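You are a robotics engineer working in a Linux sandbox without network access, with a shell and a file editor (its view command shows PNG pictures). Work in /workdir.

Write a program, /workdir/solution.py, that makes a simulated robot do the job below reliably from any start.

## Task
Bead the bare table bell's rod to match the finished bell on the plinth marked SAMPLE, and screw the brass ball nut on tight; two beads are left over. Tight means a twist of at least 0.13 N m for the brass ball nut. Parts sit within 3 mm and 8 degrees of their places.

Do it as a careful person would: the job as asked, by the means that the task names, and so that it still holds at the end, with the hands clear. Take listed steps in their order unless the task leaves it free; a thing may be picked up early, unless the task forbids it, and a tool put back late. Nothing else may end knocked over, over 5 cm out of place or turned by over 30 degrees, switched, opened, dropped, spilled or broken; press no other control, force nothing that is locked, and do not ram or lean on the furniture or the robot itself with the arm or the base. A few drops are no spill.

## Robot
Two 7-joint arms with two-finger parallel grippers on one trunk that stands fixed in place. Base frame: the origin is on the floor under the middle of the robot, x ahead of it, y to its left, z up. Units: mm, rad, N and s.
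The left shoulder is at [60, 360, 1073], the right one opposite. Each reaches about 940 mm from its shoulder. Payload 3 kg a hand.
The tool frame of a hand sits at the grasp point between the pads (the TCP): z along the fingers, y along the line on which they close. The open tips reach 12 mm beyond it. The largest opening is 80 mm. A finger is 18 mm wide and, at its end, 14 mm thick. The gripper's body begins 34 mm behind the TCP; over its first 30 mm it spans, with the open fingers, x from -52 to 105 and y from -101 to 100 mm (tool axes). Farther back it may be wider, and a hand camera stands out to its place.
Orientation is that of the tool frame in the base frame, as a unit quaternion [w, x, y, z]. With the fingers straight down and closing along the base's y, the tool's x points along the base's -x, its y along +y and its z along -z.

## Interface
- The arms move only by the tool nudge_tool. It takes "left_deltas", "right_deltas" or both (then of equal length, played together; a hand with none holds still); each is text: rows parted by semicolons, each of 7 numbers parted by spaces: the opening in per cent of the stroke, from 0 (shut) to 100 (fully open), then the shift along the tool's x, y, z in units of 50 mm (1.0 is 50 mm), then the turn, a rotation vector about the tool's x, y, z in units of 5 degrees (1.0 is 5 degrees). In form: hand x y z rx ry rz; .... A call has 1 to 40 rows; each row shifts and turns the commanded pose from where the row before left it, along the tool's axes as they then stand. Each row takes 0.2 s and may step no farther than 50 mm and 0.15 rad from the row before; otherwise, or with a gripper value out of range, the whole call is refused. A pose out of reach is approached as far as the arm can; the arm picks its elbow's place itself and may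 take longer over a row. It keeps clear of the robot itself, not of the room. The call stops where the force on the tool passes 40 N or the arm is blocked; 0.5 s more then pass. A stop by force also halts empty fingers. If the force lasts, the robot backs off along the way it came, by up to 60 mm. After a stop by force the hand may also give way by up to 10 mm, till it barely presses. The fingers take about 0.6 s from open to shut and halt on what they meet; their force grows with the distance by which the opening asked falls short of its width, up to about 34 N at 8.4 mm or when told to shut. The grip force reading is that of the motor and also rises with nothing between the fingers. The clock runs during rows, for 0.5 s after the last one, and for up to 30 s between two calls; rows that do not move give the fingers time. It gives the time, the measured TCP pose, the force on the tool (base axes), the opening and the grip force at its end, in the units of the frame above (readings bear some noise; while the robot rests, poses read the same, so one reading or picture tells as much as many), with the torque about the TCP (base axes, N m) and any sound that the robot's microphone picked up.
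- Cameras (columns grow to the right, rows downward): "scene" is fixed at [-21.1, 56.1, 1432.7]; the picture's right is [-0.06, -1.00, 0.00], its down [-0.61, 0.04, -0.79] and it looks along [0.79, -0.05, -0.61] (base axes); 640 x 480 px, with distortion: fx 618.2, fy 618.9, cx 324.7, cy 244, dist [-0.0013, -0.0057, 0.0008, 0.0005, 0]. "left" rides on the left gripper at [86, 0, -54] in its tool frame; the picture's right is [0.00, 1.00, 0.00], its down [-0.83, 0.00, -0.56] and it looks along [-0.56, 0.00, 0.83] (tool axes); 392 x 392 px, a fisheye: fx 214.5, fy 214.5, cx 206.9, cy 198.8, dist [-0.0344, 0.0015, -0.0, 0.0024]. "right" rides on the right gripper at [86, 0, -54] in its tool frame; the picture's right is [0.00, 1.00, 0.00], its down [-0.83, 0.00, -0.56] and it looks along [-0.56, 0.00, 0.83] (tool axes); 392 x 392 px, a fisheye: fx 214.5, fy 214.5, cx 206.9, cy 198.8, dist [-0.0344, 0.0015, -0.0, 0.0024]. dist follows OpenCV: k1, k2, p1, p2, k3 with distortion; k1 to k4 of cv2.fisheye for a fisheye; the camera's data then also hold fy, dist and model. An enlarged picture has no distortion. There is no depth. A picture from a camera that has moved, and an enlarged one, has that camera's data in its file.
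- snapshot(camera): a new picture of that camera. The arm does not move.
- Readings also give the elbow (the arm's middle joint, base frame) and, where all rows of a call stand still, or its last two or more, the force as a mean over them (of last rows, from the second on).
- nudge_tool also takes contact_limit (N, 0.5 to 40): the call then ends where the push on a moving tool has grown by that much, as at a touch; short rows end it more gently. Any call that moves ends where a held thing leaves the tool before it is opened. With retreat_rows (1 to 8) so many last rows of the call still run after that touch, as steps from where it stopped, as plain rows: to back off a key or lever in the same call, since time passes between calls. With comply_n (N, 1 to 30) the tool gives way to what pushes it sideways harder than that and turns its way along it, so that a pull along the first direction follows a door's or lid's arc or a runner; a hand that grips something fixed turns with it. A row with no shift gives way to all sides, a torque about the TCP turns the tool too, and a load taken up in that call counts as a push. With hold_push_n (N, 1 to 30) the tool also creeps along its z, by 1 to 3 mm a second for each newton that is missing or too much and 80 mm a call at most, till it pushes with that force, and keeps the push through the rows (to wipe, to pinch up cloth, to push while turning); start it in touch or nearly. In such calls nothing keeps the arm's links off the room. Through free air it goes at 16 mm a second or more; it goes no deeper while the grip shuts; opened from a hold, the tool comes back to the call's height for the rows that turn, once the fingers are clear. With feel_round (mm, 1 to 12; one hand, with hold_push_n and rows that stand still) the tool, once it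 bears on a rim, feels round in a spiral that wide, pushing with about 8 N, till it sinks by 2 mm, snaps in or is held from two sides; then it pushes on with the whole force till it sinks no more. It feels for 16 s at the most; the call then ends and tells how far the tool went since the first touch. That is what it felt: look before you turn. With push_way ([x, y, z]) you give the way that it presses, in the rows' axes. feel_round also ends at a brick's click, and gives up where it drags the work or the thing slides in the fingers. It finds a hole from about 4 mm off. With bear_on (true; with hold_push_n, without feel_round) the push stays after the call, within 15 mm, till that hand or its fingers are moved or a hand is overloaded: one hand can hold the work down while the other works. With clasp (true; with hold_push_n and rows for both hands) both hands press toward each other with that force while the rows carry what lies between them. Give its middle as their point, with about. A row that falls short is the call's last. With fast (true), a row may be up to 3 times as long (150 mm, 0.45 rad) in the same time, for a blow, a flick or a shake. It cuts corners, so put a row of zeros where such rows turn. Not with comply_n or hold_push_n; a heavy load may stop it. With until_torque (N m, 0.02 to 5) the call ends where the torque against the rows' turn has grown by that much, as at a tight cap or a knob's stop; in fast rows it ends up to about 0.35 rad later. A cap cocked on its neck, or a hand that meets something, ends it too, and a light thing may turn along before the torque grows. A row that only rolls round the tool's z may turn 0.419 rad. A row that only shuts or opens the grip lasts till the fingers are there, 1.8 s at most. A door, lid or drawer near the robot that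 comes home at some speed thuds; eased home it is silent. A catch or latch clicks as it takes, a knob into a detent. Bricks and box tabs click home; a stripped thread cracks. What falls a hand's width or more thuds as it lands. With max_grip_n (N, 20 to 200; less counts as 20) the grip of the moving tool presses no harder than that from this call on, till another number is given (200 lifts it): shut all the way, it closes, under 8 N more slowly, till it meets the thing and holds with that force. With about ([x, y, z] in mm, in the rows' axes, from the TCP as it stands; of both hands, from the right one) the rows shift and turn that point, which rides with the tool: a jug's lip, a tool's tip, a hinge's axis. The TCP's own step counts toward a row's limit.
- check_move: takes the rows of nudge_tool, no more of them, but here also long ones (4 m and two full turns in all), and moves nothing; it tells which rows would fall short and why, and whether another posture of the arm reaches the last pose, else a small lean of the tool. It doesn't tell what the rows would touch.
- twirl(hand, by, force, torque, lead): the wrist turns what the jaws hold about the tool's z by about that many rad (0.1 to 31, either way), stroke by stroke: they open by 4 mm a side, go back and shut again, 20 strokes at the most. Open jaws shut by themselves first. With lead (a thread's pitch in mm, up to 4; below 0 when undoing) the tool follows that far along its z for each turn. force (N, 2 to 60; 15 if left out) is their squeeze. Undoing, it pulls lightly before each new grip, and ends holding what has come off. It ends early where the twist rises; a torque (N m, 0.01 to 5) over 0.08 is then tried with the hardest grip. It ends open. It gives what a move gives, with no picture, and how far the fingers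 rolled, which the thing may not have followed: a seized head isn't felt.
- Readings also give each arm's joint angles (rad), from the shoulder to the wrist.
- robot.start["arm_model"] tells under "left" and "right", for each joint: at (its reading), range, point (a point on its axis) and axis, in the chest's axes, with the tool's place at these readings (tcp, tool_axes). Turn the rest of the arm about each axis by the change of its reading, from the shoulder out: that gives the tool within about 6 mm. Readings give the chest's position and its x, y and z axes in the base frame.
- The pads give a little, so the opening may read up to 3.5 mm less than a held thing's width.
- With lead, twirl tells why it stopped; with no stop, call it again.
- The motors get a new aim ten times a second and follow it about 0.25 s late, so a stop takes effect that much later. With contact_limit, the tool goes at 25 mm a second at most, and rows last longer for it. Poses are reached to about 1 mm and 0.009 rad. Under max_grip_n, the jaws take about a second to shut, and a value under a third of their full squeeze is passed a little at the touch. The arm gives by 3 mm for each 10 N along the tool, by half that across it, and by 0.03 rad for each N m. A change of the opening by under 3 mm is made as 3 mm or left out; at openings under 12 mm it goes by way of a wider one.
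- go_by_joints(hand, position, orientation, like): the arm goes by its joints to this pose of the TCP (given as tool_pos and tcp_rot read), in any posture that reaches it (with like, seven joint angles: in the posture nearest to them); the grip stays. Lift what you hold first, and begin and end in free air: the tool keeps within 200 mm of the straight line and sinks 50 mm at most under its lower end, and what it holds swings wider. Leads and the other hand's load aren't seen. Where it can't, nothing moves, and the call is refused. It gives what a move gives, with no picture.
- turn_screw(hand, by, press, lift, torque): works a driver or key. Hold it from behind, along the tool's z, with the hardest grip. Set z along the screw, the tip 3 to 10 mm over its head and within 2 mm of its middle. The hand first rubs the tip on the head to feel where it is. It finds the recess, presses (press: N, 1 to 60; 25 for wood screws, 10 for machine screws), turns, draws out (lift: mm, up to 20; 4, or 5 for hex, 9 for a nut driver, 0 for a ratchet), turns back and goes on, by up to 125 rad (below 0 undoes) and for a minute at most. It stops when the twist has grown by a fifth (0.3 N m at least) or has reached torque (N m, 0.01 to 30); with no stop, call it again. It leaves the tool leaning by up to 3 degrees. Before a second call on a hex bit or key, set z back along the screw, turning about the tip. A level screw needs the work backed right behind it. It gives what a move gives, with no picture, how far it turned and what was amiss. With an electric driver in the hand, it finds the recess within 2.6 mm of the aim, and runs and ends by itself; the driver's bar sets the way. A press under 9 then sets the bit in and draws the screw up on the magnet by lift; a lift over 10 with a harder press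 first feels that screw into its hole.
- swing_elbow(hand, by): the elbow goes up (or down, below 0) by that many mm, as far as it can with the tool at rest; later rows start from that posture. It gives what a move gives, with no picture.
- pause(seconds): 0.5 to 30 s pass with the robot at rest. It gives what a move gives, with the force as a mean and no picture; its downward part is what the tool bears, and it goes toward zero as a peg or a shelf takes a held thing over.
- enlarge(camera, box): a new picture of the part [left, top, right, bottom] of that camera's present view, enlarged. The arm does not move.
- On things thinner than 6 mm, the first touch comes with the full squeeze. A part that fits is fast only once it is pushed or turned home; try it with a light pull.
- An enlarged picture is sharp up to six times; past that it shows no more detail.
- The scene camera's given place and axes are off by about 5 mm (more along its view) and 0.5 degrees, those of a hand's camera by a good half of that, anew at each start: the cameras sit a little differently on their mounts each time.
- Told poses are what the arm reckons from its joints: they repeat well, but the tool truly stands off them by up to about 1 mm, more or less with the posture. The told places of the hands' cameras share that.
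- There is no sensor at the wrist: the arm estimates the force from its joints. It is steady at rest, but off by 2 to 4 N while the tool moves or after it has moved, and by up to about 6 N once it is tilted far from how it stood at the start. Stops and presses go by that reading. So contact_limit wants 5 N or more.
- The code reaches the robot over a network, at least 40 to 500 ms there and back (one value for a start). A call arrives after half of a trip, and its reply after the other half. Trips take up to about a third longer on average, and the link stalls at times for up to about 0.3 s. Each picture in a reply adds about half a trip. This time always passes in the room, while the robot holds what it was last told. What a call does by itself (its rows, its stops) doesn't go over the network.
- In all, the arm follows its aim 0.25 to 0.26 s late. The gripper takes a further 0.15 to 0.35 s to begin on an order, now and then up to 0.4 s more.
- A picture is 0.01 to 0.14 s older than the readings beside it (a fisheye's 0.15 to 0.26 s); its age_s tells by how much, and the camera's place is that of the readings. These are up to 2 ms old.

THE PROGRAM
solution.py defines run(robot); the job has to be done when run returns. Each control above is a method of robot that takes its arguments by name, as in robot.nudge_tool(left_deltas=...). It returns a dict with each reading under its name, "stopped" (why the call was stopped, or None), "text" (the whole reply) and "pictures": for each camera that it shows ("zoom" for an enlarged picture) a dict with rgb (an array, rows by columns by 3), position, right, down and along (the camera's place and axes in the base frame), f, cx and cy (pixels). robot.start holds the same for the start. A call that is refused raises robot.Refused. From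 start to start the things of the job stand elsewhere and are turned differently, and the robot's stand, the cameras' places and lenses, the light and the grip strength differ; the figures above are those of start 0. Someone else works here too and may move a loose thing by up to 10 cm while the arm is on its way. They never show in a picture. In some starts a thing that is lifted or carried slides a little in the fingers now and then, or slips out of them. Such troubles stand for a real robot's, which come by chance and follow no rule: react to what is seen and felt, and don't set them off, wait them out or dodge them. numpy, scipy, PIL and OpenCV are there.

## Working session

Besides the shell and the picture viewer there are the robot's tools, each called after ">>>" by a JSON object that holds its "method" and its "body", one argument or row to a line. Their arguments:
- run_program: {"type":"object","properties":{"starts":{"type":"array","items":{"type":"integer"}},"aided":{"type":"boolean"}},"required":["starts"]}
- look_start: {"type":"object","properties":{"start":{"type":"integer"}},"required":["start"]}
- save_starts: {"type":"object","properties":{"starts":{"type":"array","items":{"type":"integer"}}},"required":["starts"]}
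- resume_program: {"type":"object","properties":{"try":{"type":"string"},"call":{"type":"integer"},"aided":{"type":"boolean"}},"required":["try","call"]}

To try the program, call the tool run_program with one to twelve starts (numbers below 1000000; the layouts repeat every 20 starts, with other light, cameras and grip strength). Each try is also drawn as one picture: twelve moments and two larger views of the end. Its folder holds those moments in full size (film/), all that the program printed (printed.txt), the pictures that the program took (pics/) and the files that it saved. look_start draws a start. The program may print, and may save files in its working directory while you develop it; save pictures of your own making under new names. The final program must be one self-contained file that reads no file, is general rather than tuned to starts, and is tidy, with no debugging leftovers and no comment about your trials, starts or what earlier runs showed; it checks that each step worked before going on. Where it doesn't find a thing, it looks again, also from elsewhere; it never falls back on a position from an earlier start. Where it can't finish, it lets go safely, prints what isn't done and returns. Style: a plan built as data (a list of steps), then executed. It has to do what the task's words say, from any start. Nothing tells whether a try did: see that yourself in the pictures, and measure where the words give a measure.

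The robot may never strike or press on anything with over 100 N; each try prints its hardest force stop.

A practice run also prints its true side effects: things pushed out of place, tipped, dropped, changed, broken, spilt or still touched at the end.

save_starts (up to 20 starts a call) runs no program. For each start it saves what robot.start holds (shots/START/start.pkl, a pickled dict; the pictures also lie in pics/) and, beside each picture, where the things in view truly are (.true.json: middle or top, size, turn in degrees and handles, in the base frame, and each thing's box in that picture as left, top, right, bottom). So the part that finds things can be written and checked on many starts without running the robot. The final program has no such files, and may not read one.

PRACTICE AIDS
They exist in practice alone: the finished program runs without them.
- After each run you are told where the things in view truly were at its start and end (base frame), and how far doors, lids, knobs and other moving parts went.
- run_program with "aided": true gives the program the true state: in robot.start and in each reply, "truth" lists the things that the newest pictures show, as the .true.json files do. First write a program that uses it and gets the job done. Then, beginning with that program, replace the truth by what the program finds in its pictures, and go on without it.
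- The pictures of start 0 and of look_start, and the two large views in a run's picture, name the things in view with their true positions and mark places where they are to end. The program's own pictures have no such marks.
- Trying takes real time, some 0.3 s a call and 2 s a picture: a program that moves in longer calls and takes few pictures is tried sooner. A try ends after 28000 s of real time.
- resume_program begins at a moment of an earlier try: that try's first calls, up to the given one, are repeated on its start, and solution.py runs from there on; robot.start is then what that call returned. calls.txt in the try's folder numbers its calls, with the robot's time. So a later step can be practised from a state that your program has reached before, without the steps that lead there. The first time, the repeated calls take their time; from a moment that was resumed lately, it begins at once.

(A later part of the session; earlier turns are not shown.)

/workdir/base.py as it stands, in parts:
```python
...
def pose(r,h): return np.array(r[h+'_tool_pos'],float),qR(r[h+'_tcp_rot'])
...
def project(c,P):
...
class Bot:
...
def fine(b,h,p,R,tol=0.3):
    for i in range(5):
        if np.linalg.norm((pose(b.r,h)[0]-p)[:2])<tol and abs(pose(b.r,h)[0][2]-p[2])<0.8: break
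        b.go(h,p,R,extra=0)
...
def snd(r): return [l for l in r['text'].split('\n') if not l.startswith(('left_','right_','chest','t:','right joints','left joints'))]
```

>>> {"method": "resume_program", "body": {
  "try": "007_start6",
  "call": 182,
  "aided": true
}}

```text
start 6: the program ran to its end; ended at 244 s after 42 calls; force stops 0; side effects: bell finial is still touched; picture: runs/008_start6/film.png
truly, at the start (base frame, mm): bare table bell middle [513.0, -175.0, 835.0], turned -169.0 degrees; brass collar middle [474.0, -97.0, 765.0], turned 70.0 degrees; large red bead middle [633.0, 150.0, 771.0], turned -148.0 degrees; white disc bead middle [493.0, 113.0, 765.0], turned 111.0 degrees; teal faceted bead middle [687.0, 12.0, 770.0], turned -98.0 degrees; white disc bead middle [564.0, -101.0, 765.0], turned -116.0 degrees; small yellow bead middle [473.0, -15.0, 767.0], turned -61.0 degrees; brass ball nut middle [655.0, -178.0, 770.0], turned -91.0 degrees; finished sample bell middle [562.0, -300.0, 868.0], turned -98.0 degrees; purple faceted bead middle [575.0, 49.0, 778.0], turned -90.0 degrees; sample plinth middle [562.0, -300.0, 773.0], turned -98.0 degrees; green bead board middle [575.0, -5.0, 764.0], turned -90.0 degrees; small blue bead middle [521.0, -59.0, 775.0], turned -90.0 degrees; trinket dish middle [755.0, -195.0, 772.0], turned -90.0 degrees; kitchen scale tare button middle [744.0, 25.0, 779.0], slid to -0.0 (shut 0.0, open 2.0)
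truly, at the end (base frame, mm): bare table bell middle [513.0, -174.0, 835.0], turned -169.0 degrees; brass collar middle [513.0, -174.0, 821.0], turned -20.0 degrees; large red bead middle [514.0, -174.0, 892.0], turned -144.0 degrees; white disc bead middle [513.0, -174.0, 831.0], turned 130.0 degrees; teal faceted bead middle [513.0, -174.0, 846.0], turned -98.0 degrees; white disc bead middle [513.0, -174.0, 861.0], turned 140.0 degrees; small yellow bead middle [513.0, -174.0, 873.0], turned -76.0 degrees; brass ball nut middle [513.0, -174.0, 924.0], turned -116.0 degrees; finished sample bell middle [562.0, -300.0, 868.0], turned -98.0 degrees; small blue bead middle [521.0, -59.0, 775.0], turned -90.0 degrees; sample plinth middle [562.0, -300.0, 773.0], turned -98.0 degrees; green bead board middle [575.0, -5.0, 764.0], turned -90.0 degrees; purple faceted bead middle [575.0, 49.0, 778.0], turned -90.0 degrees; trinket dish middle [755.0, -195.0, 772.0], turned -90.0 degrees; trinket dish middle [755.0, -75.0, 772.0], turned -90.0 degrees; kitchen scale tare button middle [744.0, 25.0, 779.0], slid to -0.0 (shut 0.0, open 2.0)
truly, parts that move: kitchen scale tare button slides from 0 (shut) to 2 (open) mm: -0 at the start, -0 to -0 on the way, -0 at the end
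go right [695. 116. 774.] err [0.8 0.5 0. ] [-0.11 -0.11  0.23] None F [-0.6, -0.1, 0.3] w 36.0 t 207.0 []
grip 0 23.9 33.0 209.0 None
go right [ 512.9 -174.6  898. ] err [ 0.8  0.5 25. ] [ 0.13  0.22 -0.21] stopped in row 3 (right hand): the force on the tool changed by as much as was asked; the commanded pose now lies on the row's line, as far along as the tool got F [0.5, 1.6, -1.1] w 23.9 t 220.8 []
grip 47.5 38.1 0.0 222.0 None
go right [ 655.  -177.   773.5] err [-0.3 -0.5  0.3] [0.11 0.02 0.04] None F [-0.2, 0.2, 1.7] w 35.0 t 231.5 []
grip 0 20.5 32.8 237.1 None
t: 244.2
left_tool_pos: [449.8, 450.2, 1099.7]
left_tcp_rot: [0.0, 0.0, 1.0, 0.0]
left_force: [-0.4, -0.1, 0.9]
left_wrist_torque: [-0.08, -0.03, -0.12]
left_width: 80.0
left_finger_force: 0.1
left_joint angles: [-0.005, -0.485, -0.201, 2.475, -0.103, 1.147, -0.14]
left_elbow: [-15.8, 376.0, 1390.1]
right_tool_pos: [513.1, -174.5, 927.8]
right_tcp_rot: [0.0, 0.088, 0.996, -0.002]
right_force: [-0.3, -0.2, -1.2]
right_wrist_torque: [0.08, -0.01, -0.01]
right_width: 20.5
right_finger_force: 32.9
right_joint angles: [0.065, 0.054, 0.323, 2.419, -0.031, 0.674, 0.588]
right_elbow: [153.0, -328.0, 1384.0]
right joints allow a turn about the tool's z of: [1.396, -4.189]
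chest position: [-0.0, 0.1, 1073.1]
chest axes: [[1.0, 0.0, 0.0], [0.0, 1.0, 0.0], [0.0, 0.0, 1.0]]
```

```bash
cd /workdir; tail -3 runs/008_start6/calls.txt; cat >> base.py <<'E'
def show(b,tag,robot=None):
    r=b.r; s=''
    if robot:
        T=robot.snapshot(camera='scene')['truth']
        s=[(x['centre'],x['yaw'],x['tilt']) for x in T if x['name'] in('bare table bell','brass ball nut')]
    print(tag,r['t'],r['right_tool_pos'],'q7',r['right_joint angles'][6],'F',r['right_force'],'M',r['right_wrist_torque'],'w',r['right_width'],[l[:150] for l in snd(r) if not l.startswith('truth')],s)
E
cat base.py > solution.py; cat >> solution.py <<'E'
def run(robot):
    b=Bot(robot); b.r=robot.pause(seconds=0.5); show(b,'0',robot)
    def nud(s,**k): b.r=robot.nudge_tool(right_deltas=s,**k)
    nud(';'.join(['0 0 0 0.04 0 0 0']*10),contact_limit=6); show(b,'touch',robot)
    nud(';'.join(['0 0 0 0 0 0 0']*8),hold_push_n=6); show(b,'push',robot)
    nud(';'.join(['0 0 0 0 0 0 -4.6']*10),hold_push_n=6); show(b,'back',robot)
    for i in range(4):
        nud(';'.join(['0 0 0 0 0 0 4.6']*3),hold_push_n=8,until_torque=0.15); show(b,'fwd',robot)
    for i in range(3):
        b.r=robot.twirl(hand='right',by=6,force=30,lead=1.0); show(b,'twirl',robot)
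E
```

```text
222 242.1 s enlarge
223 243.3 s nudge_tool
224 244.2 s nudge_tool
```

>>> {"method": "resume_program", "body": {
  "try": "008_start6",
  "call": 224,
  "aided": true
}}

```text
start 6: the program ran to its end; ended at 343 s after 22 calls; force stops 0; side effects: none; picture: runs/009_start6/film.png
truly, at the start (base frame, mm): bare table bell middle [513.0, -175.0, 835.0], turned -169.0 degrees; brass collar middle [474.0, -97.0, 765.0], turned 70.0 degrees; large red bead middle [633.0, 150.0, 771.0], turned -148.0 degrees; white disc bead middle [493.0, 113.0, 765.0], turned 111.0 degrees; teal faceted bead middle [687.0, 12.0, 770.0], turned -98.0 degrees; white disc bead middle [564.0, -101.0, 765.0], turned -116.0 degrees; small yellow bead middle [473.0, -15.0, 767.0], turned -61.0 degrees; brass ball nut middle [655.0, -178.0, 770.0], turned -91.0 degrees; finished sample bell middle [562.0, -300.0, 868.0], turned -98.0 degrees; purple faceted bead middle [575.0, 49.0, 778.0], turned -90.0 degrees; sample plinth middle [562.0, -300.0, 773.0], turned -98.0 degrees; green bead board middle [575.0, -5.0, 764.0], turned -90.0 degrees; small blue bead middle [521.0, -59.0, 775.0], turned -90.0 degrees; trinket dish middle [755.0, -195.0, 772.0], turned -90.0 degrees; kitchen scale tare button middle [744.0, 25.0, 779.0], slid to -0.0 (shut 0.0, open 2.0)
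truly, at the end (base frame, mm): bare table bell middle [515.0, -173.0, 835.0], turned -90.0 degrees; brass collar middle [515.0, -173.0, 821.0], turned 58.0 degrees; large red bead middle [515.0, -173.0, 892.0], turned -65.0 degrees; white disc bead middle [515.0, -173.0, 831.0], turned -152.0 degrees; teal faceted bead middle [514.0, -173.0, 846.0], turned -19.0 degrees; white disc bead middle [515.0, -173.0, 861.0], turned -140.0 degrees; small yellow bead middle [515.0, -173.0, 873.0], turned 5.0 degrees; brass ball nut middle [515.0, -173.0, 915.0], turned -112.0 degrees; finished sample bell middle [562.0, -300.0, 868.0], turned -98.0 degrees; small blue bead middle [521.0, -59.0, 775.0], turned -90.0 degrees; sample plinth middle [562.0, -300.0, 773.0], turned -98.0 degrees; green bead board middle [575.0, -5.0, 764.0], turned -90.0 degrees; purple faceted bead middle [575.0, 49.0, 778.0], turned -90.0 degrees; trinket dish middle [755.0, -195.0, 772.0], turned -90.0 degrees; trinket dish middle [755.0, -75.0, 772.0], turned -90.0 degrees; kitchen scale tare button middle [744.0, 25.0, 779.0], slid to -0.0 (shut 0.0, open 2.0)
truly, parts that move: kitchen scale tare button slides from 0 (shut) to 2 (open) mm: -0 at the start, -0 to -0 on the way, -0 at the end
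0 245.3 [513.3, -174.6, 927.7] q7 0.588 F [-0.3, -0.1, -1.2] M [0.09, 0.0, 0.02] w 20.5 [] [([513.0, -174.0, 835.0], -169.0, 0), ([513.0, -174.0, 924.0], -116.0, 0)]
touch 247.3 [513.4, -174.1, 921.1] q7 0.59 F [-0.1, 0.1, -0.3] M [0.04, -0.12, 0.06] w 20.5 ["stopped in row 6 (right hand): the force on the tool changed by as much as was asked; the commanded pose now lies on the row's line, as far along as t"] [([513.0, -173.0, 835.0], -169.0, 0), ([513.0, -173.0, 918.0], -116.0, 0)]
push 249.8 [513.3, -174.1, 921.0] q7 0.59 F [-0.1, 0.0, 4.4] M [0.06, -0.04, 0.04] w 20.5 [] [([513.0, -173.0, 835.0], -169.0, 0), ([513.0, -173.0, 918.0], -116.0, 0)]
back 253.5 [514.1, -174.0, 919.4] q7 -3.407 F [0.2, 0.8, 6.9] M [-0.12, 0.03, 0.01] w 20.5 [] [([514.0, -173.0, 835.0], 57.0, 0), ([514.0, -173.0, 918.0], 113.0, 0)]
fwd 255.2 [513.9, -173.9, 919.2] q7 -2.215 F [-1.3, -1.3, 8.5] M [0.1, -0.05, -0.03] w 20.5 [] [([514.0, -173.0, 835.0], 57.0, 0), ([514.0, -173.0, 917.0], 44.0, 0)]
fwd 256.8 [513.9, -174.3, 919.2] q7 -1.018 F [1.0, 2.0, 6.3] M [0.03, -0.13, 0.05] w 20.5 [] [([514.0, -174.0, 835.0], 57.0, 0), ([514.0, -174.0, 917.0], -25.0, 0)]
fwd 258.5 [514.4, -174.0, 918.8] q7 0.178 F [0.5, -0.2, 6.6] M [-0.04, -0.29, -0.04] w 20.5 [] [([514.0, -173.0, 835.0], 57.0, 0), ([514.0, -173.0, 917.0], -93.0, 0)]
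fwd 261.3 [514.2, -174.3, 918.3] q7 1.384 F [2.1, 0.9, 9.1] M [-0.07, -0.04, 0.0] w 20.5 [] [([514.0, -173.0, 835.0], 57.0, 0), ([514.0, -173.0, 917.0], -162.0, 0)]
twirl 288.5 [514.4, -174.3, 917.6] q7 1.103 F [0.5, 0.6, -0.3] M [-0.17, -0.06, 0.04] w 32.2 ['fingers rolled: 6.004', 'strokes: 3'] [([514.0, -173.0, 835.0], 9.0, 0), ([514.0, -173.0, 916.0], -145.0, 0)]
twirl 315.4 [515.4, -174.9, 916.9] q7 0.833 F [0.7, -1.1, -2.0] M [0.02, -0.02, -0.03] w 32.2 ['fingers rolled: 6.004', 'strokes: 3'] [([516.0, -171.0, 835.0], -45.0, 0), ([516.0, -171.0, 916.0], -127.0, 0)]
twirl 342.6 [515.1, -173.9, 916.6] q7 0.555 F [0.7, 0.4, -0.5] M [-0.12, 0.0, 0.04] w 32.5 ['fingers rolled: 6.004', 'strokes: 3'] [([515.0, -173.0, 835.0], -90.0, 0), ([515.0, -173.0, 915.0], -112.0, 0)]
```

```bash
cd /workdir; cat base.py > solution.py; cat >> solution.py <<'E'
def run(robot):
    b=Bot(robot); b.r=robot.pause(seconds=0.5); show(b,'0',robot)
    def nud(s,**k): b.r=robot.nudge_tool(right_deltas=s,**k)
    nud(';'.join(['0 0 0 0.04 0 0 0']*10),contact_limit=6); show(b,'touch',robot)
    home=pose(b.r,'right')[0]
    for i in range(12):
        nud(';'.join(['0 0 0 0 0 0 0']*4),hold_push_n=12); show(b,'push')
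        n=int((1.95-b.r['right_joint angles'][6])/0.4)
        nud(';'.join(['0 0 0 0 0 0 4.6']*n),hold_push_n=12,until_torque=0.15); show(b,'fwd',robot)
        if b.r['stopped']: break
        z=pose(b.r,'right')[0][2]
        nud('38 0 0 0 0 0 0'); show(b,'open')
        p,R=pose(b.r,'right')
        d=R.T@(np.array([home[0],home[1],z])-p)/50
        n=int((b.r['right_joint angles'][6]+3.5)/0.4)
        nud(';'.join(['38 %f %f %f 0 0 0'%tuple(d)]+['38 0 0 0 0 0 -4.6']*n)); show(b,'back')
        nud('0 0 0 0 0 0 0'); show(b,'shut')
E
```

```text
(no output)
```

>>> {"method": "resume_program", "body": {
  "try": "008_start6",
  "call": 224,
  "aided": true
}}

```text
start 6: the program ran to its end; ended at 260 s after 13 calls; force stops 0; side effects: bell finial is still touched; picture: runs/010_start6/film.png
truly, at the start (base frame, mm): bare table bell middle [513.0, -175.0, 835.0], turned -169.0 degrees; brass collar middle [474.0, -97.0, 765.0], turned 70.0 degrees; large red bead middle [633.0, 150.0, 771.0], turned -148.0 degrees; white disc bead middle [493.0, 113.0, 765.0], turned 111.0 degrees; teal faceted bead middle [687.0, 12.0, 770.0], turned -98.0 degrees; white disc bead middle [564.0, -101.0, 765.0], turned -116.0 degrees; small yellow bead middle [473.0, -15.0, 767.0], turned -61.0 degrees; brass ball nut middle [655.0, -178.0, 770.0], turned -91.0 degrees; finished sample bell middle [562.0, -300.0, 868.0], turned -98.0 degrees; purple faceted bead middle [575.0, 49.0, 778.0], turned -90.0 degrees; sample plinth middle [562.0, -300.0, 773.0], turned -98.0 degrees; green bead board middle [575.0, -5.0, 764.0], turned -90.0 degrees; small blue bead middle [521.0, -59.0, 775.0], turned -90.0 degrees; trinket dish middle [755.0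, -195.0, 772.0], turned -90.0 degrees; kitchen scale tare button middle [744.0, 25.0, 779.0], slid to -0.0 (shut 0.0, open 2.0)
truly, at the end (base frame, mm): bare table bell middle [513.0, -173.0, 835.0], turned -164.0 degrees; brass collar middle [513.0, -174.0, 821.0], turned -15.0 degrees; large red bead middle [513.0, -173.0, 892.0], turned -140.0 degrees; white disc bead middle [513.0, -174.0, 831.0], turned 135.0 degrees; teal faceted bead middle [514.0, -173.0, 846.0], turned -93.0 degrees; white disc bead middle [513.0, -173.0, 861.0], turned 145.0 degrees; small yellow bead middle [513.0, -173.0, 873.0], turned -71.0 degrees; brass ball nut middle [513.0, -173.0, 917.0], turned 160.0 degrees; finished sample bell middle [562.0, -300.0, 868.0], turned -98.0 degrees; small blue bead middle [521.0, -59.0, 775.0], turned -90.0 degrees; sample plinth middle [562.0, -300.0, 773.0], turned -98.0 degrees; green bead board middle [575.0, -5.0, 764.0], turned -90.0 degrees; purple faceted bead middle [575.0, 49.0, 778.0], turned -90.0 degrees; trinket dish middle [755.0, -195.0, 772.0], turned -90.0 degrees; trinket dish middle [755.0, -75.0, 772.0], turned -90.0 degrees; kitchen scale tare button middle [744.0, 25.0, 779.0], slid to -0.0 (shut 0.0, open 2.0)
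truly, parts that move: kitchen scale tare button slides from 0 (shut) to 2 (open) mm: -0 at the start, -0 to -0 on the way, -0 at the end
0 245.3 [513.3, -174.6, 927.7] q7 0.588 F [-0.3, -0.1, -1.2] M [0.09, 0.0, 0.02] w 20.5 [] [([513.0, -174.0, 835.0], -169.0, 0), ([513.0, -174.0, 924.0], -116.0, 0)]
touch 247.3 [513.4, -174.1, 921.1] q7 0.59 F [-0.1, 0.1, -0.3] M [0.04, -0.12, 0.06] w 20.5 ["stopped in row 6 (right hand): the force on the tool changed by as much as was asked; the commanded pose now lies on the row's line, as far along as t"] [([513.0, -173.0, 835.0], -169.0, 0), ([513.0, -173.0, 918.0], -116.0, 0)]
push 249.0 [513.5, -174.2, 921.0] q7 0.59 F [-2.9, 1.4, 10.7] M [-0.01, 0.0, 0.06] w 20.5 [] 
fwd 250.5 [513.8, -173.9, 920.7] q7 1.794 F [-1.1, -2.4, 11.5] M [0.08, 0.35, -0.03] w 20.5 [] [([513.0, -173.0, 836.0], -169.0, 0), ([514.0, -173.0, 918.0], 175.0, 0)]
open 252.3 [513.8, -174.0, 920.8] q7 1.792 F [2.3, -0.8, -0.5] M [0.13, 0.22, 0.06] w 30.4 [] 
back 255.8 [513.8, -174.6, 915.4] q7 -3.414 F [-0.6, 0.9, 0.9] M [-0.11, -0.12, 0.01] w 30.4 [] 
shut 257.0 [513.7, -174.6, 915.3] q7 -3.409 F [-1.2, 0.9, 0.8] M [-0.13, -0.16, -0.01] w 20.5 [] 
push 258.4 [514.1, -174.1, 915.2] q7 -3.407 F [-4.2, -0.2, 12.2] M [-0.16, -0.13, -0.05] w 20.5 [] 
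fwd 259.5 [513.6, -174.1, 915.0] q7 -3.14 F [0.1, -0.6, 0.6] M [-0.01, -0.08, 0.04] w 20.5 ['stopped in row 2 (right hand): the torque grew by the amount asked; the commanded pose is now the measured one'] [([513.0, -173.0, 835.0], -164.0, 0), ([513.0, -173.0, 917.0], 160.0, 0)]
```

```bash
cd /workdir; cat base.py > solution.py; cat >> solution.py <<'E'
def run(robot):
    b=Bot(robot); b.r=robot.pause(seconds=0.5); show(b,'0',robot)
    def nud(s,**k): b.r=robot.nudge_tool(right_deltas=s,**k)
    nud(';'.join(['0 0 0 0.04 0 0 0']*10),contact_limit=6); show(b,'touch',robot)
    home,R0=pose(b.r,'right'); tot=0
    for i in range(9):
        N=8
        nud(';'.join(['0 0 0 0 0 0 0']*4),hold_push_n=N)
        n=int((1.95-b.r['right_joint angles'][6])/0.4)
        for m in ([n] if i<6 else [3,3,3,n-9]):
            nud(';'.join(['0 0 0 0 0 0 4.6']*m),hold_push_n=N); tot+=m*0.4014; show(b,'fwd %.1f'%tot,robot)
        nud('38 0 0 0 0 0 0')
        if i<2:
            show(b,'open'); b.r=robot.pause(seconds=2); show(b,'pause'); nud('38 0 0 -0.06 0 0 0'); show(b,'up3')
        else: nud('38 0 0 -0.06 0 0 0')
        n=int((b.r['right_joint angles'][6]+3.5)/0.4)
        nud(';'.join(['38 0 0 0 0 0 -4.6']*n))
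        b.g['right']=38
        fine(b,'right',home-[0,0,min(4.5,tot*0.8/6.28)],pose(b.r,'right')[1])
        nud('0 0 0 0 0 0 0'); show(b,'shut')
E
```

```text
(no output)
```

>>> {"method": "resume_program", "body": {
  "try": "008_start6",
  "call": 224,
  "aided": true
}}

```text
start 6: the program ran to its end; ended at 392 s after 110 calls; force stops 0; side effects: bell finial is still touched; picture: runs/011_start6/film.png
truly, at the start (base frame, mm): bare table bell middle [513.0, -175.0, 835.0], turned -169.0 degrees; brass collar middle [474.0, -97.0, 765.0], turned 70.0 degrees; large red bead middle [633.0, 150.0, 771.0], turned -148.0 degrees; white disc bead middle [493.0, 113.0, 765.0], turned 111.0 degrees; teal faceted bead middle [687.0, 12.0, 770.0], turned -98.0 degrees; white disc bead middle [564.0, -101.0, 765.0], turned -116.0 degrees; small yellow bead middle [473.0, -15.0, 767.0], turned -61.0 degrees; brass ball nut middle [655.0, -178.0, 770.0], turned -91.0 degrees; finished sample bell middle [562.0, -300.0, 868.0], turned -98.0 degrees; purple faceted bead middle [575.0, 49.0, 778.0], turned -90.0 degrees; sample plinth middle [562.0, -300.0, 773.0], turned -98.0 degrees; green bead board middle [575.0, -5.0, 764.0], turned -90.0 degrees; small blue bead middle [521.0, -59.0, 775.0], turned -90.0 degrees; trinket dish middle [755.0, -195.0, 772.0], turned -90.0 degrees; kitchen scale tare button middle [744.0, 25.0, 779.0], slid to -0.0 (shut 0.0, open 2.0)
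truly, at the end (base frame, mm): bare table bell middle [514.0, -172.0, 836.0], turned -88.0 degrees; brass collar middle [514.0, -172.0, 821.0], turned 61.0 degrees; large red bead middle [514.0, -173.0, 892.0], turned -65.0 degrees; white disc bead middle [514.0, -172.0, 831.0], turned -149.0 degrees; teal faceted bead middle [514.0, -172.0, 846.0], turned -18.0 degrees; white disc bead middle [514.0, -172.0, 861.0], turned -140.0 degrees; small yellow bead middle [514.0, -172.0, 873.0], turned 4.0 degrees; brass ball nut middle [514.0, -172.0, 913.0], turned -58.0 degrees; finished sample bell middle [562.0, -300.0, 868.0], turned -98.0 degrees; small blue bead middle [521.0, -59.0, 775.0], turned -90.0 degrees; sample plinth middle [562.0, -300.0, 773.0], turned -98.0 degrees; green bead board middle [575.0, -5.0, 764.0], turned -90.0 degrees; purple faceted bead middle [575.0, 49.0, 778.0], turned -90.0 degrees; trinket dish middle [755.0, -195.0, 772.0], turned -90.0 degrees; trinket dish middle [755.0, -75.0, 772.0], turned -90.0 degrees; kitchen scale tare button middle [744.0, 25.0, 779.0], slid to -0.0 (shut 0.0, open 2.0)
truly, parts that move: kitchen scale tare button slides from 0 (shut) to 2 (open) mm: -0 at the start, -0 to -0 on the way, -0 at the end
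, -175.0, 0), ([514.0, -173.0, 914.0], 119.0, 0)]
shut 339.1 [513.6, -174.3, 917.6] q7 -3.459 F [0.7, 0.4, 0.7] M [-0.07, 0.09, -0.04] w 20.5 [] 
fwd 28.5 342.1 [513.5, -173.0, 917.2] q7 -2.255 F [0.5, 0.3, 7.0] M [-0.16, 0.07, -0.04] w 20.5 [] [([514.0, -173.0, 835.0], -175.0, 0), ([514.0, -173.0, 914.0], 50.0, 0)]
fwd 29.7 343.7 [515.0, -173.3, 917.1] q7 -1.051 F [1.2, 2.6, 6.1] M [-0.06, -0.13, 0.07] w 20.5 [] [([515.0, -174.0, 835.0], -176.0, 0), ([514.0, -174.0, 914.0], -20.0, 0)]
fwd 30.9 345.4 [515.8, -174.0, 916.5] q7 0.15 F [2.4, -1.1, 8.3] M [-0.05, 0.02, -0.04] w 20.5 [] [([515.0, -174.0, 835.0], -176.0, 0), ([515.0, -174.0, 914.0], -89.0, 0)]
fwd 32.5 347.3 [514.5, -174.8, 916.6] q7 1.74 F [1.8, -3.3, 9.9] M [0.05, 0.05, -0.09] w 20.5 [] [([514.0, -173.0, 835.0], -176.0, 0), ([514.0, -173.0, 914.0], 179.0, 0)]
shut 355.8 [513.5, -174.1, 916.9] q7 -3.457 F [0.8, -1.8, 0.3] M [0.05, -0.14, 0.04] w 20.5 [] 
fwd 33.7 358.7 [513.9, -174.0, 916.4] q7 -2.251 F [-1.9, -1.7, 8.9] M [-0.1, -0.14, -0.07] w 20.5 [] [([514.0, -173.0, 835.0], -176.0, 0), ([514.0, -173.0, 913.0], 110.0, 0)]
fwd 34.9 360.3 [514.5, -173.6, 916.2] q7 -1.058 F [1.0, -0.4, 5.6] M [-0.09, -0.02, 0.1] w 20.5 [] [([514.0, -173.0, 835.0], -176.0, 0), ([514.0, -173.0, 913.0], 41.0, 0)]
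fwd 36.1 362.0 [515.0, -174.0, 915.9] q7 0.136 F [2.8, -2.3, 5.8] M [-0.06, 0.03, 0.08] w 20.5 [] [([514.0, -173.0, 835.0], -176.0, 0), ([514.0, -173.0, 913.0], -28.0, 0)]
fwd 37.7 364.0 [513.9, -173.5, 915.7] q7 1.733 F [1.0, -1.2, 7.0] M [0.01, -0.06, 0.07] w 20.5 [] [([513.0, -172.0, 835.0], -179.0, 0), ([513.0, -172.0, 913.0], -120.0, 0)]
shut 375.5 [513.3, -174.5, 916.7] q7 -3.466 F [1.2, -0.9, 0.4] M [0.04, 0.03, 0.09] w 20.5 [] 
fwd 38.9 378.4 [514.2, -174.6, 915.5] q7 -2.264 F [0.0, -1.2, 8.4] M [-0.11, 0.11, 0.07] w 20.5 [] [([515.0, -174.0, 835.0], 130.0, 0), ([515.0, -174.0, 913.0], 171.0, 0)]
fwd 40.1 380.1 [514.1, -174.5, 914.6] q7 -1.065 F [0.6, 0.3, 7.4] M [-0.19, 0.08, -0.06] w 20.5 [] [([514.0, -175.0, 835.0], 66.0, 0), ([514.0, -175.0, 913.0], 102.0, 0)]
fwd 41.3 381.9 [514.3, -174.0, 913.7] q7 0.133 F [0.1, -0.5, 8.9] M [-0.14, -0.04, 0.13] w 20.5 [] [([513.0, -174.0, 835.0], 1.0, 0), ([513.0, -174.0, 913.0], 34.0, 0)]
fwd 42.9 383.9 [514.3, -173.7, 913.7] q7 1.731 F [-0.8, -0.7, 11.2] M [-0.03, -0.05, 0.1] w 20.5 [] [([514.0, -172.0, 835.0], -88.0, 0), ([514.0, -172.0, 913.0], -58.0, 0)]
shut 391.8 [513.4, -174.1, 916.7] q7 -3.464 F [-0.3, 0.2, 0.6] M [-0.07, -0.02, -0.11] w 20.5 []
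```

```bash
cd /workdir; cut -c1-210 runs/011_start6/printed.txt | head -24
```

```text
0 245.3 [513.3, -174.6, 927.7] q7 0.588 F [-0.3, -0.1, -1.2] M [0.09, 0.0, 0.02] w 20.5 [] [([513.0, -174.0, 835.0], -169.0, 0), ([513.0, -174.0, 924.0], -116.0, 0)]
touch 247.3 [513.4, -174.1, 921.1] q7 0.59 F [-0.1, 0.1, -0.3] M [0.04, -0.12, 0.06] w 20.5 ["stopped in row 6 (right hand): the force on the tool changed by as much as was asked; the commanded pose now lies on
fwd 1.2 250.6 [514.5, -174.2, 921.0] q7 1.787 F [0.1, -0.2, 6.1] M [0.08, 0.18, 0.0] w 20.5 [] [([514.0, -173.0, 835.0], -170.0, 0), ([514.0, -173.0, 917.0], 175.0, 0)]
open 252.2 [514.1, -174.0, 920.9] q7 1.791 F [1.9, -0.9, -0.8] M [0.03, 0.17, -0.04] w 30.4 [] 
pause 254.8 [514.0, -174.0, 920.9] q7 1.791 F [1.8, -0.9, -0.7] M [0.01, 0.18, -0.01] w 30.4 [] 
up3 255.7 [513.0, -175.0, 920.9] q7 1.787 F [0.9, -0.2, -0.3] M [-0.02, 0.1, -0.04] w 30.4 [] 
shut 260.9 [513.4, -173.8, 920.9] q7 -3.412 F [0.8, -0.8, 0.2] M [-0.02, 0.09, 0.05] w 20.5 [] 
fwd 6.4 266.6 [514.3, -173.5, 920.2] q7 1.787 F [0.4, -0.6, 8.7] M [-0.17, -0.1, -0.06] w 20.5 [] [([514.0, -173.0, 835.0], -170.0, 0), ([514.0, -173.0, 917.0], -124.0, 0)]
open 268.5 [514.2, -173.5, 920.2] q7 1.787 F [0.3, -0.3, 0.6] M [-0.16, -0.1, -0.04] w 30.4 [] 
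pause 271.1 [514.1, -173.5, 920.2] q7 1.787 F [0.3, -0.3, 0.6] M [-0.17, -0.06, -0.04] w 30.4 [] 
up3 272.0 [514.1, -173.5, 920.2] q7 1.787 F [0.3, -0.2, 0.5] M [-0.15, -0.08, -0.05] w 30.4 [] 
shut 280.6 [513.1, -174.3, 919.7] q7 -3.428 F [0.1, 0.4, -0.1] M [-0.11, -0.05, 0.04] w 20.5 [] 
fwd 11.6 286.2 [514.8, -174.2, 918.9] q7 1.777 F [0.3, -2.8, 7.1] M [-0.02, -0.02, 0.08] w 20.5 [] [([514.0, -173.0, 836.0], -174.0, 0), ([514.0, -172.0, 916.0], -63.0, 0)]
shut 294.1 [513.5, -174.3, 919.7] q7 -3.431 F [1.1, -1.1, -1.2] M [0.03, 0.02, 0.1] w 20.5 [] 
fwd 16.9 299.9 [514.2, -174.4, 918.6] q7 1.77 F [0.8, -1.6, 6.8] M [-0.27, 0.15, 0.05] w 20.5 [] [([514.0, -173.0, 835.0], -174.0, 0), ([514.0, -173.0, 915.0], -2.0, 0)]
shut 308.6 [513.6, -174.3, 918.9] q7 -3.445 F [0.6, -0.3, 0.1] M [-0.2, 0.03, -0.05] w 20.5 [] 
fwd 22.1 314.3 [514.4, -174.0, 917.9] q7 1.761 F [1.5, -2.6, 6.2] M [0.09, -0.04, -0.04] w 20.5 [] [([514.0, -173.0, 835.0], -174.0, 0), ([514.0, -173.0, 915.0], 58.0, 0)]
shut 323.8 [513.6, -174.2, 918.3] q7 -3.451 F [0.3, -0.3, -0.7] M [-0.08, -0.03, -0.03] w 20.5 [] 
fwd 27.3 329.5 [514.3, -174.2, 917.3] q7 1.751 F [-0.9, -1.2, 7.5] M [-0.04, 0.06, 0.02] w 20.5 [] [([514.0, -173.0, 835.0], -175.0, 0), ([514.0, -173.0, 914.0], 119.0, 0)]
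shut 339.1 [513.6, -174.3, 917.6] q7 -3.459 F [0.7, 0.4, 0.7] M [-0.07, 0.09, -0.04] w 20.5 [] 
fwd 28.5 342.1 [513.5, -173.0, 917.2] q7 -2.255 F [0.5, 0.3, 7.0] M [-0.16, 0.07, -0.04] w 20.5 [] [([514.0, -173.0, 835.0], -175.0, 0), ([514.0, -173.0, 914.0], 50.0, 0)]
fwd 29.7 343.7 [515.0, -173.3, 917.1] q7 -1.051 F [1.2, 2.6, 6.1] M [-0.06, -0.13, 0.07] w 20.5 [] [([515.0, -174.0, 835.0], -176.0, 0), ([514.0, -174.0, 914.0], -20.0, 0)]
fwd 30.9 345.4 [515.8, -174.0, 916.5] q7 0.15 F [2.4, -1.1, 8.3] M [-0.05, 0.02, -0.04] w 20.5 [] [([515.0, -174.0, 835.0], -176.0, 0), ([515.0, -174.0, 914.0], -89.0, 0)]
fwd 32.5 347.3 [514.5, -174.8, 916.6] q7 1.74 F [1.8, -3.3, 9.9] M [0.05, 0.05, -0.09] w 20.5 [] [([514.0, -173.0, 835.0], -176.0, 0), ([514.0, -173.0, 914.0], 179.0, 0)]
```

```bash
cd /workdir; grep -E " (355.8|358.7|360.3|362.0|362.2) s" runs/011_start6/calls.txt; cat base.py > solution.py; cat >> solution.py <<'E'
def run(robot):
    b=Bot(robot); b.r=robot.pause(seconds=0.5)
    def nud(s,**k): b.r=robot.nudge_tool(right_deltas=s,**k)
    def sh(tag):
        T={x['name']:x for x in robot.snapshot(camera='scene')['truth']}
        B,N=T['bare table bell'],T['brass ball nut'];r=b.r
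        print(tag,r['right_tool_pos'],r['right_joint angles'][6],r['right_force'],r['right_wrist_torque'][2],'bell',B['yaw'],B['tilt'],'rel',(N['yaw']-B['yaw'])%360,[l[:100] for l in snd(r) if not l.startswith('truth')])
    N=28
    nud(';'.join(['0 0 0 0 0 0 0']*5),hold_push_n=N,bear_on=True); sh('push')
    nud(';'.join(['0 0 0 0 0 0 4.6']*7),hold_push_n=N,bear_on=True); sh('f')
    for i in range(16):
        nud('0 0 0 0 0 0 1.6',hold_push_n=N,bear_on=True); sh('f')
    nud('38 0 0 0 0 0 0'); sh('open')
E
```

```text
302 355.8 s nudge_tool
304 358.7 s nudge_tool
306 360.3 s nudge_tool
308 362.0 s nudge_tool
309 362.2 s snapshot
```

>>> {"method": "resume_program", "body": {
  "try": "011_start6",
  "call": 302,
  "aided": true
}}

```text
start 6: the program ran to its end; ended at 379 s after 39 calls; force stops 0; side effects: none; picture: runs/012_start6/film.png
truly, at the start (base frame, mm): bare table bell middle [513.0, -175.0, 835.0], turned -169.0 degrees; brass collar middle [474.0, -97.0, 765.0], turned 70.0 degrees; large red bead middle [633.0, 150.0, 771.0], turned -148.0 degrees; white disc bead middle [493.0, 113.0, 765.0], turned 111.0 degrees; teal faceted bead middle [687.0, 12.0, 770.0], turned -98.0 degrees; white disc bead middle [564.0, -101.0, 765.0], turned -116.0 degrees; small yellow bead middle [473.0, -15.0, 767.0], turned -61.0 degrees; brass ball nut middle [655.0, -178.0, 770.0], turned -91.0 degrees; finished sample bell middle [562.0, -300.0, 868.0], turned -98.0 degrees; purple faceted bead middle [575.0, 49.0, 778.0], turned -90.0 degrees; sample plinth middle [562.0, -300.0, 773.0], turned -98.0 degrees; green bead board middle [575.0, -5.0, 764.0], turned -90.0 degrees; small blue bead middle [521.0, -59.0, 775.0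], turned -90.0 degrees; trinket dish middle [755.0, -195.0, 772.0], turned -90.0 degrees; kitchen scale tare button middle [744.0, 25.0, 779.0], slid to -0.0 (shut 0.0, open 2.0)
truly, at the end (base frame, mm): bare table bell middle [514.0, -172.0, 835.0], turned -178.0 degrees; brass collar middle [514.0, -173.0, 821.0], turned -30.0 degrees; large red bead middle [515.0, -172.0, 892.0], turned 129.0 degrees; white disc bead middle [514.0, -173.0, 831.0], turned 120.0 degrees; teal faceted bead middle [514.0, -172.0, 846.0], turned -114.0 degrees; white disc bead middle [514.0, -173.0, 861.0], turned 120.0 degrees; small yellow bead middle [514.0, -173.0, 873.0], turned -105.0 degrees; brass ball nut middle [514.0, -172.0, 913.0], turned -112.0 degrees; finished sample bell middle [562.0, -300.0, 868.0], turned -98.0 degrees; small blue bead middle [521.0, -59.0, 775.0], turned -90.0 degrees; sample plinth middle [562.0, -300.0, 773.0], turned -98.0 degrees; green bead board middle [575.0, -5.0, 764.0], turned -90.0 degrees; purple faceted bead middle [575.0, 49.0, 778.0], turned -90.0 degrees; trinket dish middle [755.0, -195.0, 772.0], turned -90.0 degrees; trinket dish middle [755.0, -75.0, 772.0], turned -90.0 degrees; kitchen scale tare button middle [744.0, 25.0, 779.0], slid to -0.0 (shut 0.0, open 2.0)
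truly, parts that move: kitchen scale tare button slides from 0 (shut) to 2 (open) mm: -0 at the start, -0 to -0 on the way, -0 at the end
push [514.8, -173.9, 914.4] -3.452 [-4.9, -4.6, 26.4] 0.04 bell -176.0 0 rel 354.0 []
f [514.6, -173.9, 913.9] -0.661 [-4.2, -5.0, 26.9] 0.02 bell -176.0 0 rel 193.0 []
f [515.5, -173.6, 914.0] -0.517 [-5.7, -4.5, 27.8] -0.04 bell -176.0 0 rel 186.0 []
f [515.1, -173.3, 910.9] -0.391 [-1.2, -2.8, 19.2] 0.18 bell -176.0 0 rel 176.0 []
f [515.2, -173.3, 910.1] -0.255 [-3.0, -4.7, 28.7] 0.08 bell -176.0 0 rel 168.0 []
f [515.3, -173.4, 910.0] -0.112 [-2.1, -4.1, 26.6] 0.11 bell -176.0 0 rel 160.0 []
f [515.3, -173.4, 910.0] 0.033 [-5.2, -4.1, 28.4] 0.15 bell -176.0 0 rel 152.0 []
f [515.4, -173.5, 910.0] 0.176 [-3.2, -6.6, 28.7] 0.2 bell -177.0 0 rel 145.0 []
f [515.4, -173.6, 910.0] 0.309 [-1.3, -5.2, 25.1] 0.18 bell -177.0 0 rel 137.0 []
f [515.5, -173.5, 910.0] 0.45 [-2.9, -6.7, 27.6] 0.13 bell -177.0 0 rel 129.0 []
f [515.3, -173.3, 910.0] 0.585 [-3.1, -5.9, 28.1] 0.06 bell -177.0 0 rel 122.0 []
f [515.3, -173.5, 909.9] 0.721 [-4.4, -4.1, 28.1] 0.12 bell -177.0 0 rel 113.0 []
f [515.3, -173.5, 909.9] 0.86 [-3.8, -5.3, 30.3] 0.17 bell -177.0 0 rel 106.0 []
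f [515.2, -173.6, 909.9] 1.002 [-2.4, -6.2, 27.4] 0.04 bell -177.0 0 rel 98.0 []
f [515.1, -173.7, 909.9] 1.133 [-2.7, -5.7, 25.2] 0.17 bell -177.0 0 rel 89.0 []
f [515.0, -173.8, 909.9] 1.271 [-2.4, -5.1, 27.6] 0.0 bell -177.0 0 rel 82.0 []
f [514.9, -173.8, 909.9] 1.41 [-3.6, -6.1, 28.1] 0.05 bell -177.0 0 rel 74.0 []
f [514.8, -173.7, 909.8] 1.548 [-3.1, -6.6, 27.6] 0.03 bell -178.0 0 rel 67.0 []
open [513.0, -173.8, 896.4] 1.548 [-0.4, -0.9, 0.0] 0.03 bell -178.0 0 rel 66.0 []
```

```bash
cd /workdir; grep -E " (375.5) s" runs/011_start6/calls.txt; cat base.py > solution.py; cat >> solution.py <<'E'
def run(robot):
    b=Bot(robot); b.r=robot.pause(seconds=0.5)
    def nud(s,**k): b.r=robot.nudge_tool(right_deltas=s,**k)
    def rel():
        T={x['name']:x for x in robot.snapshot(camera='scene')['truth']}
        B,N=T['bare table bell'],T['brass ball nut']
        return B['yaw'],(N['yaw']-B['yaw'])%360,B['centre']
    home=np.array([513.4,-174.1,917.5])
    for N in [0,4,8,12,16,20]:
        if N==0: nud('38 0 0 0 0 0 0')
        else: nud(';'.join(['0 0 0 0 0 0 0']*4),hold_push_n=N)
        M=[];F=[];Z=[];A=[]
        for i in range(14):
            if N: nud('0 0 0 0 0 0 1.6',hold_push_n=N)
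            else: nud('38 0 0 0 0 0 1.6')
            M.append(b.r['right_wrist_torque'][2]);F.append(b.r['right_force'][2]);Z.append(b.r['right_tool_pos'][2])
            if N and i in (1,3,5,8,13): A.append(rel()[:2])
            if b.r['stopped'] or [l for l in snd(b.r) if not l.startswith('truth')]: print([l for l in snd(b.r) if not l.startswith('truth')])
        nud('38 0 0 0 0 0 0')
        print(N,'M',M,'mean %.3f'%np.mean(M[4:]),'open',b.r['right_wrist_torque'][2],'F %.1f'%np.mean(F),'Z',Z[0],Z[-1],A)
        nud('38 0 0 %f 0 0 0'%(-N*0.4/50))
        n=int((b.r['right_joint angles'][6]+3.55)/0.4)
        nud(';'.join(['38 0 0 0 0 0 -4.6']*n))
        b.g['right']=38
        fine(b,'right',home,pose(b.r,'right')[1])
        nud('0 0 0 0 0 0 0')
E
```

```text
320 375.5 s nudge_tool
```

>>> {"method": "resume_program", "body": {
  "try": "011_start6",
  "call": 320,
  "aided": true
}}

```text
start 6: the program ran to its end; ended at 508 s after 160 calls; force stops 0; side effects: bell finial is still touched; picture: runs/013_start6/film.png
truly, at the start (base frame, mm): bare table bell middle [513.0, -175.0, 835.0], turned -169.0 degrees; brass collar middle [474.0, -97.0, 765.0], turned 70.0 degrees; large red bead middle [633.0, 150.0, 771.0], turned -148.0 degrees; white disc bead middle [493.0, 113.0, 765.0], turned 111.0 degrees; teal faceted bead middle [687.0, 12.0, 770.0], turned -98.0 degrees; white disc bead middle [564.0, -101.0, 765.0], turned -116.0 degrees; small yellow bead middle [473.0, -15.0, 767.0], turned -61.0 degrees; brass ball nut middle [655.0, -178.0, 770.0], turned -91.0 degrees; finished sample bell middle [562.0, -300.0, 868.0], turned -98.0 degrees; purple faceted bead middle [575.0, 49.0, 778.0], turned -90.0 degrees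; sample plinth middle [562.0, -300.0, 773.0], turned -98.0 degrees; green bead board middle [575.0, -5.0, 764.0], turned -90.0 degrees; small blue bead middle [521.0, -59.0, 775.0], turned -90.0 degrees; trinket dish middle [755.0, -195.0, 772.0], turned -90.0 degrees; kitchen scale tare button middle [744.0, 25.0, 779.0], slid to -0.0 (shut 0.0, open 2.0)
truly, at the end (base frame, mm): bare table bell middle [516.0, -174.0, 836.0], turned 130.0 degrees; brass collar middle [516.0, -175.0, 822.0], turned -81.0 degrees; large red bead middle [516.0, -172.0, 893.0], turned 152.0 degrees; white disc bead middle [516.0, -174.0, 832.0], turned 69.0 degrees; teal faceted bead middle [517.0, -174.0, 847.0], turned -160.0 degrees; white disc bead middle [516.0, -173.0, 862.0], turned 78.0 degrees; small yellow bead middle [516.0, -173.0, 874.0], turned -138.0 degrees; brass ball nut middle [515.0, -172.0, 914.0], turned 120.0 degrees; finished sample bell middle [562.0, -300.0, 868.0], turned -98.0 degrees; small blue bead middle [521.0, -59.0, 775.0], turned -90.0 degrees; sample plinth middle [562.0, -300.0, 773.0], turned -98.0 degrees; green bead board middle [575.0, -5.0, 764.0], turned -90.0 degrees; purple faceted bead middle [575.0, 49.0, 778.0], turned -90.0 degrees; trinket dish middle [755.0, -195.0, 772.0], turned -90.0 degrees; trinket dish middle [755.0, -75.0, 772.0], turned -90.0 degrees; kitchen scale tare button middle [744.0, 25.0, 779.0], slid to -0.0 (shut 0.0, open 2.0)
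truly, parts that move: kitchen scale tare button slides from 0 (shut) to 2 (open) mm: -0 at the start, -0 to -0 on the way, -0 at the end
0 M [-0.02, -0.07, -0.01, -0.01, 0.01, -0.11, 0.01, 0.06, -0.02, 0.09, -0.01, -0.05, -0.03, 0.05] mean -0.000 open 0.04 F -0.2 Z 916.8 917.0 []
4 M [0.03, -0.07, -0.06, 0.02, 0.08, -0.12, -0.02, 0.04, 0.06, -0.01, -0.09, 0.04, -0.06, -0.02] mean -0.010 open -0.09 F 3.9 Z 916.2 915.2 [(166.0, 58.0), (153.0, 55.0), (138.0, 55.0), (118.0, 51.0), (86.0, 44.0)]
8 M [0.15, 0.07, 0.12, -0.1, 0.1, 0.04, 0.17, -0.03, 0.04, -0.03, 0.08, 0.11, 0.08, -0.04] mean 0.052 open -0.09 F 7.2 Z 917.3 914.7 [(76.0, 39.0), (61.0, 39.0), (46.0, 38.0), (23.0, 38.0), (-17.0, 38.0)]
12 M [0.03, 0.09, 0.24, 0.07, 0.12, 0.21, 0.03, 0.15, 0.14, 0.05, 0.21, 0.08, 0.16, 0.09] mean 0.124 open -0.03 F 11.4 Z 915.9 913.5 [(-32.0, 36.0), (-37.0, 26.0), (-53.0, 26.0), (-75.0, 25.0), (-114.0, 25.0)]
16 M [0.05, 0.1, 0.26, 0.21, 0.21, 0.27, 0.09, 0.19, 0.15, 0.25, 0.08, -0.03, 0.23, 0.12] mean 0.156 open -0.01 F 15.5 Z 914.0 913.5 [(-117.0, 25.0), (-119.0, 17.0), (-133.0, 17.0), (-155.0, 16.0), (166.0, 15.0)]
20 M [0.24, 0.17, 0.11, 0.31, 0.26, 0.24, 0.17, 0.07, 0.12, 0.02, 0.14, 0.14, 0.14, 0.07] mean 0.137 open -0.05 F 19.0 Z 913.6 910.5 [(162.0, 15.0), (156.0, 15.0), (148.0, 11.0), (143.0, 10.0), (130.0, 350.0)]
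```

```bash
cd /workdir; cat > ortho.py <<'E'
from base import *
def ortho(c,O,ex,ey,xr,yr,s=4,grid=10):
    xs=np.arange(xr[0],xr[1],1/s);ys=np.arange(yr[0],yr[1],1/s)
    X,Y=np.meshgrid(xs,ys);P=O+X[...,None]*ex+Y[...,None]*ey
    u=project(c,P.reshape(-1,3)).reshape(*X.shape,2).astype(np.float32)
    im=cv2.remap(c['rgb'],u[...,0],u[...,1],cv2.INTER_CUBIC)[...,::-1].copy()
    if grid:
        ov=im.copy()
        for x in range(int(xr[0]),int(xr[1])):
            if x%grid==0: cv2.line(ov,(int((x-xr[0])*s),0),(int((x-xr[0])*s),len(ys)),(255,0,0),1); x%(2*grid)==0 and cv2.putText(im,str(x),(int((x-xr[0])*s),10),0,0.4,(0,0,255))
        for y in range(int(yr[0]),int(yr[1])):
            if y%grid==0: cv2.line(ov,(0,int((y-yr[0])*s)),(len(xs),int((y-yr[0])*s)),(255,0,0),1); y%(2*grid)==0 and cv2.putText(im,str(y),(0,int((y-yr[0])*s)),0,0.4,(0,0,255))
        im=cv2.addWeighted(im,0.7,ov,0.3,0)
    return im
E
python3 - <<'E'
from ortho import *
c,r=pickle.load(open('runs/005_start1/l_hand0.pkl','rb'));p,R=pose(r,'right')
a=ortho(c,p,R[:,0],-R[:,2],(-80,120),(-20,180))
c,r=pickle.load(open('runs/004_start1/l_bell.pkl','rb'))
print(c['position'])
b=ortho(c,np.array([545,-209,760.]),np.array([1.,0,0]),np.array([0,0,-1.]),(-50,50),(-90,10),s=8,grid=5)
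cv2.imwrite('v/a.png',np.hstack([a,b]))
E
```

```text
[524.6  86.9 869.6]
```

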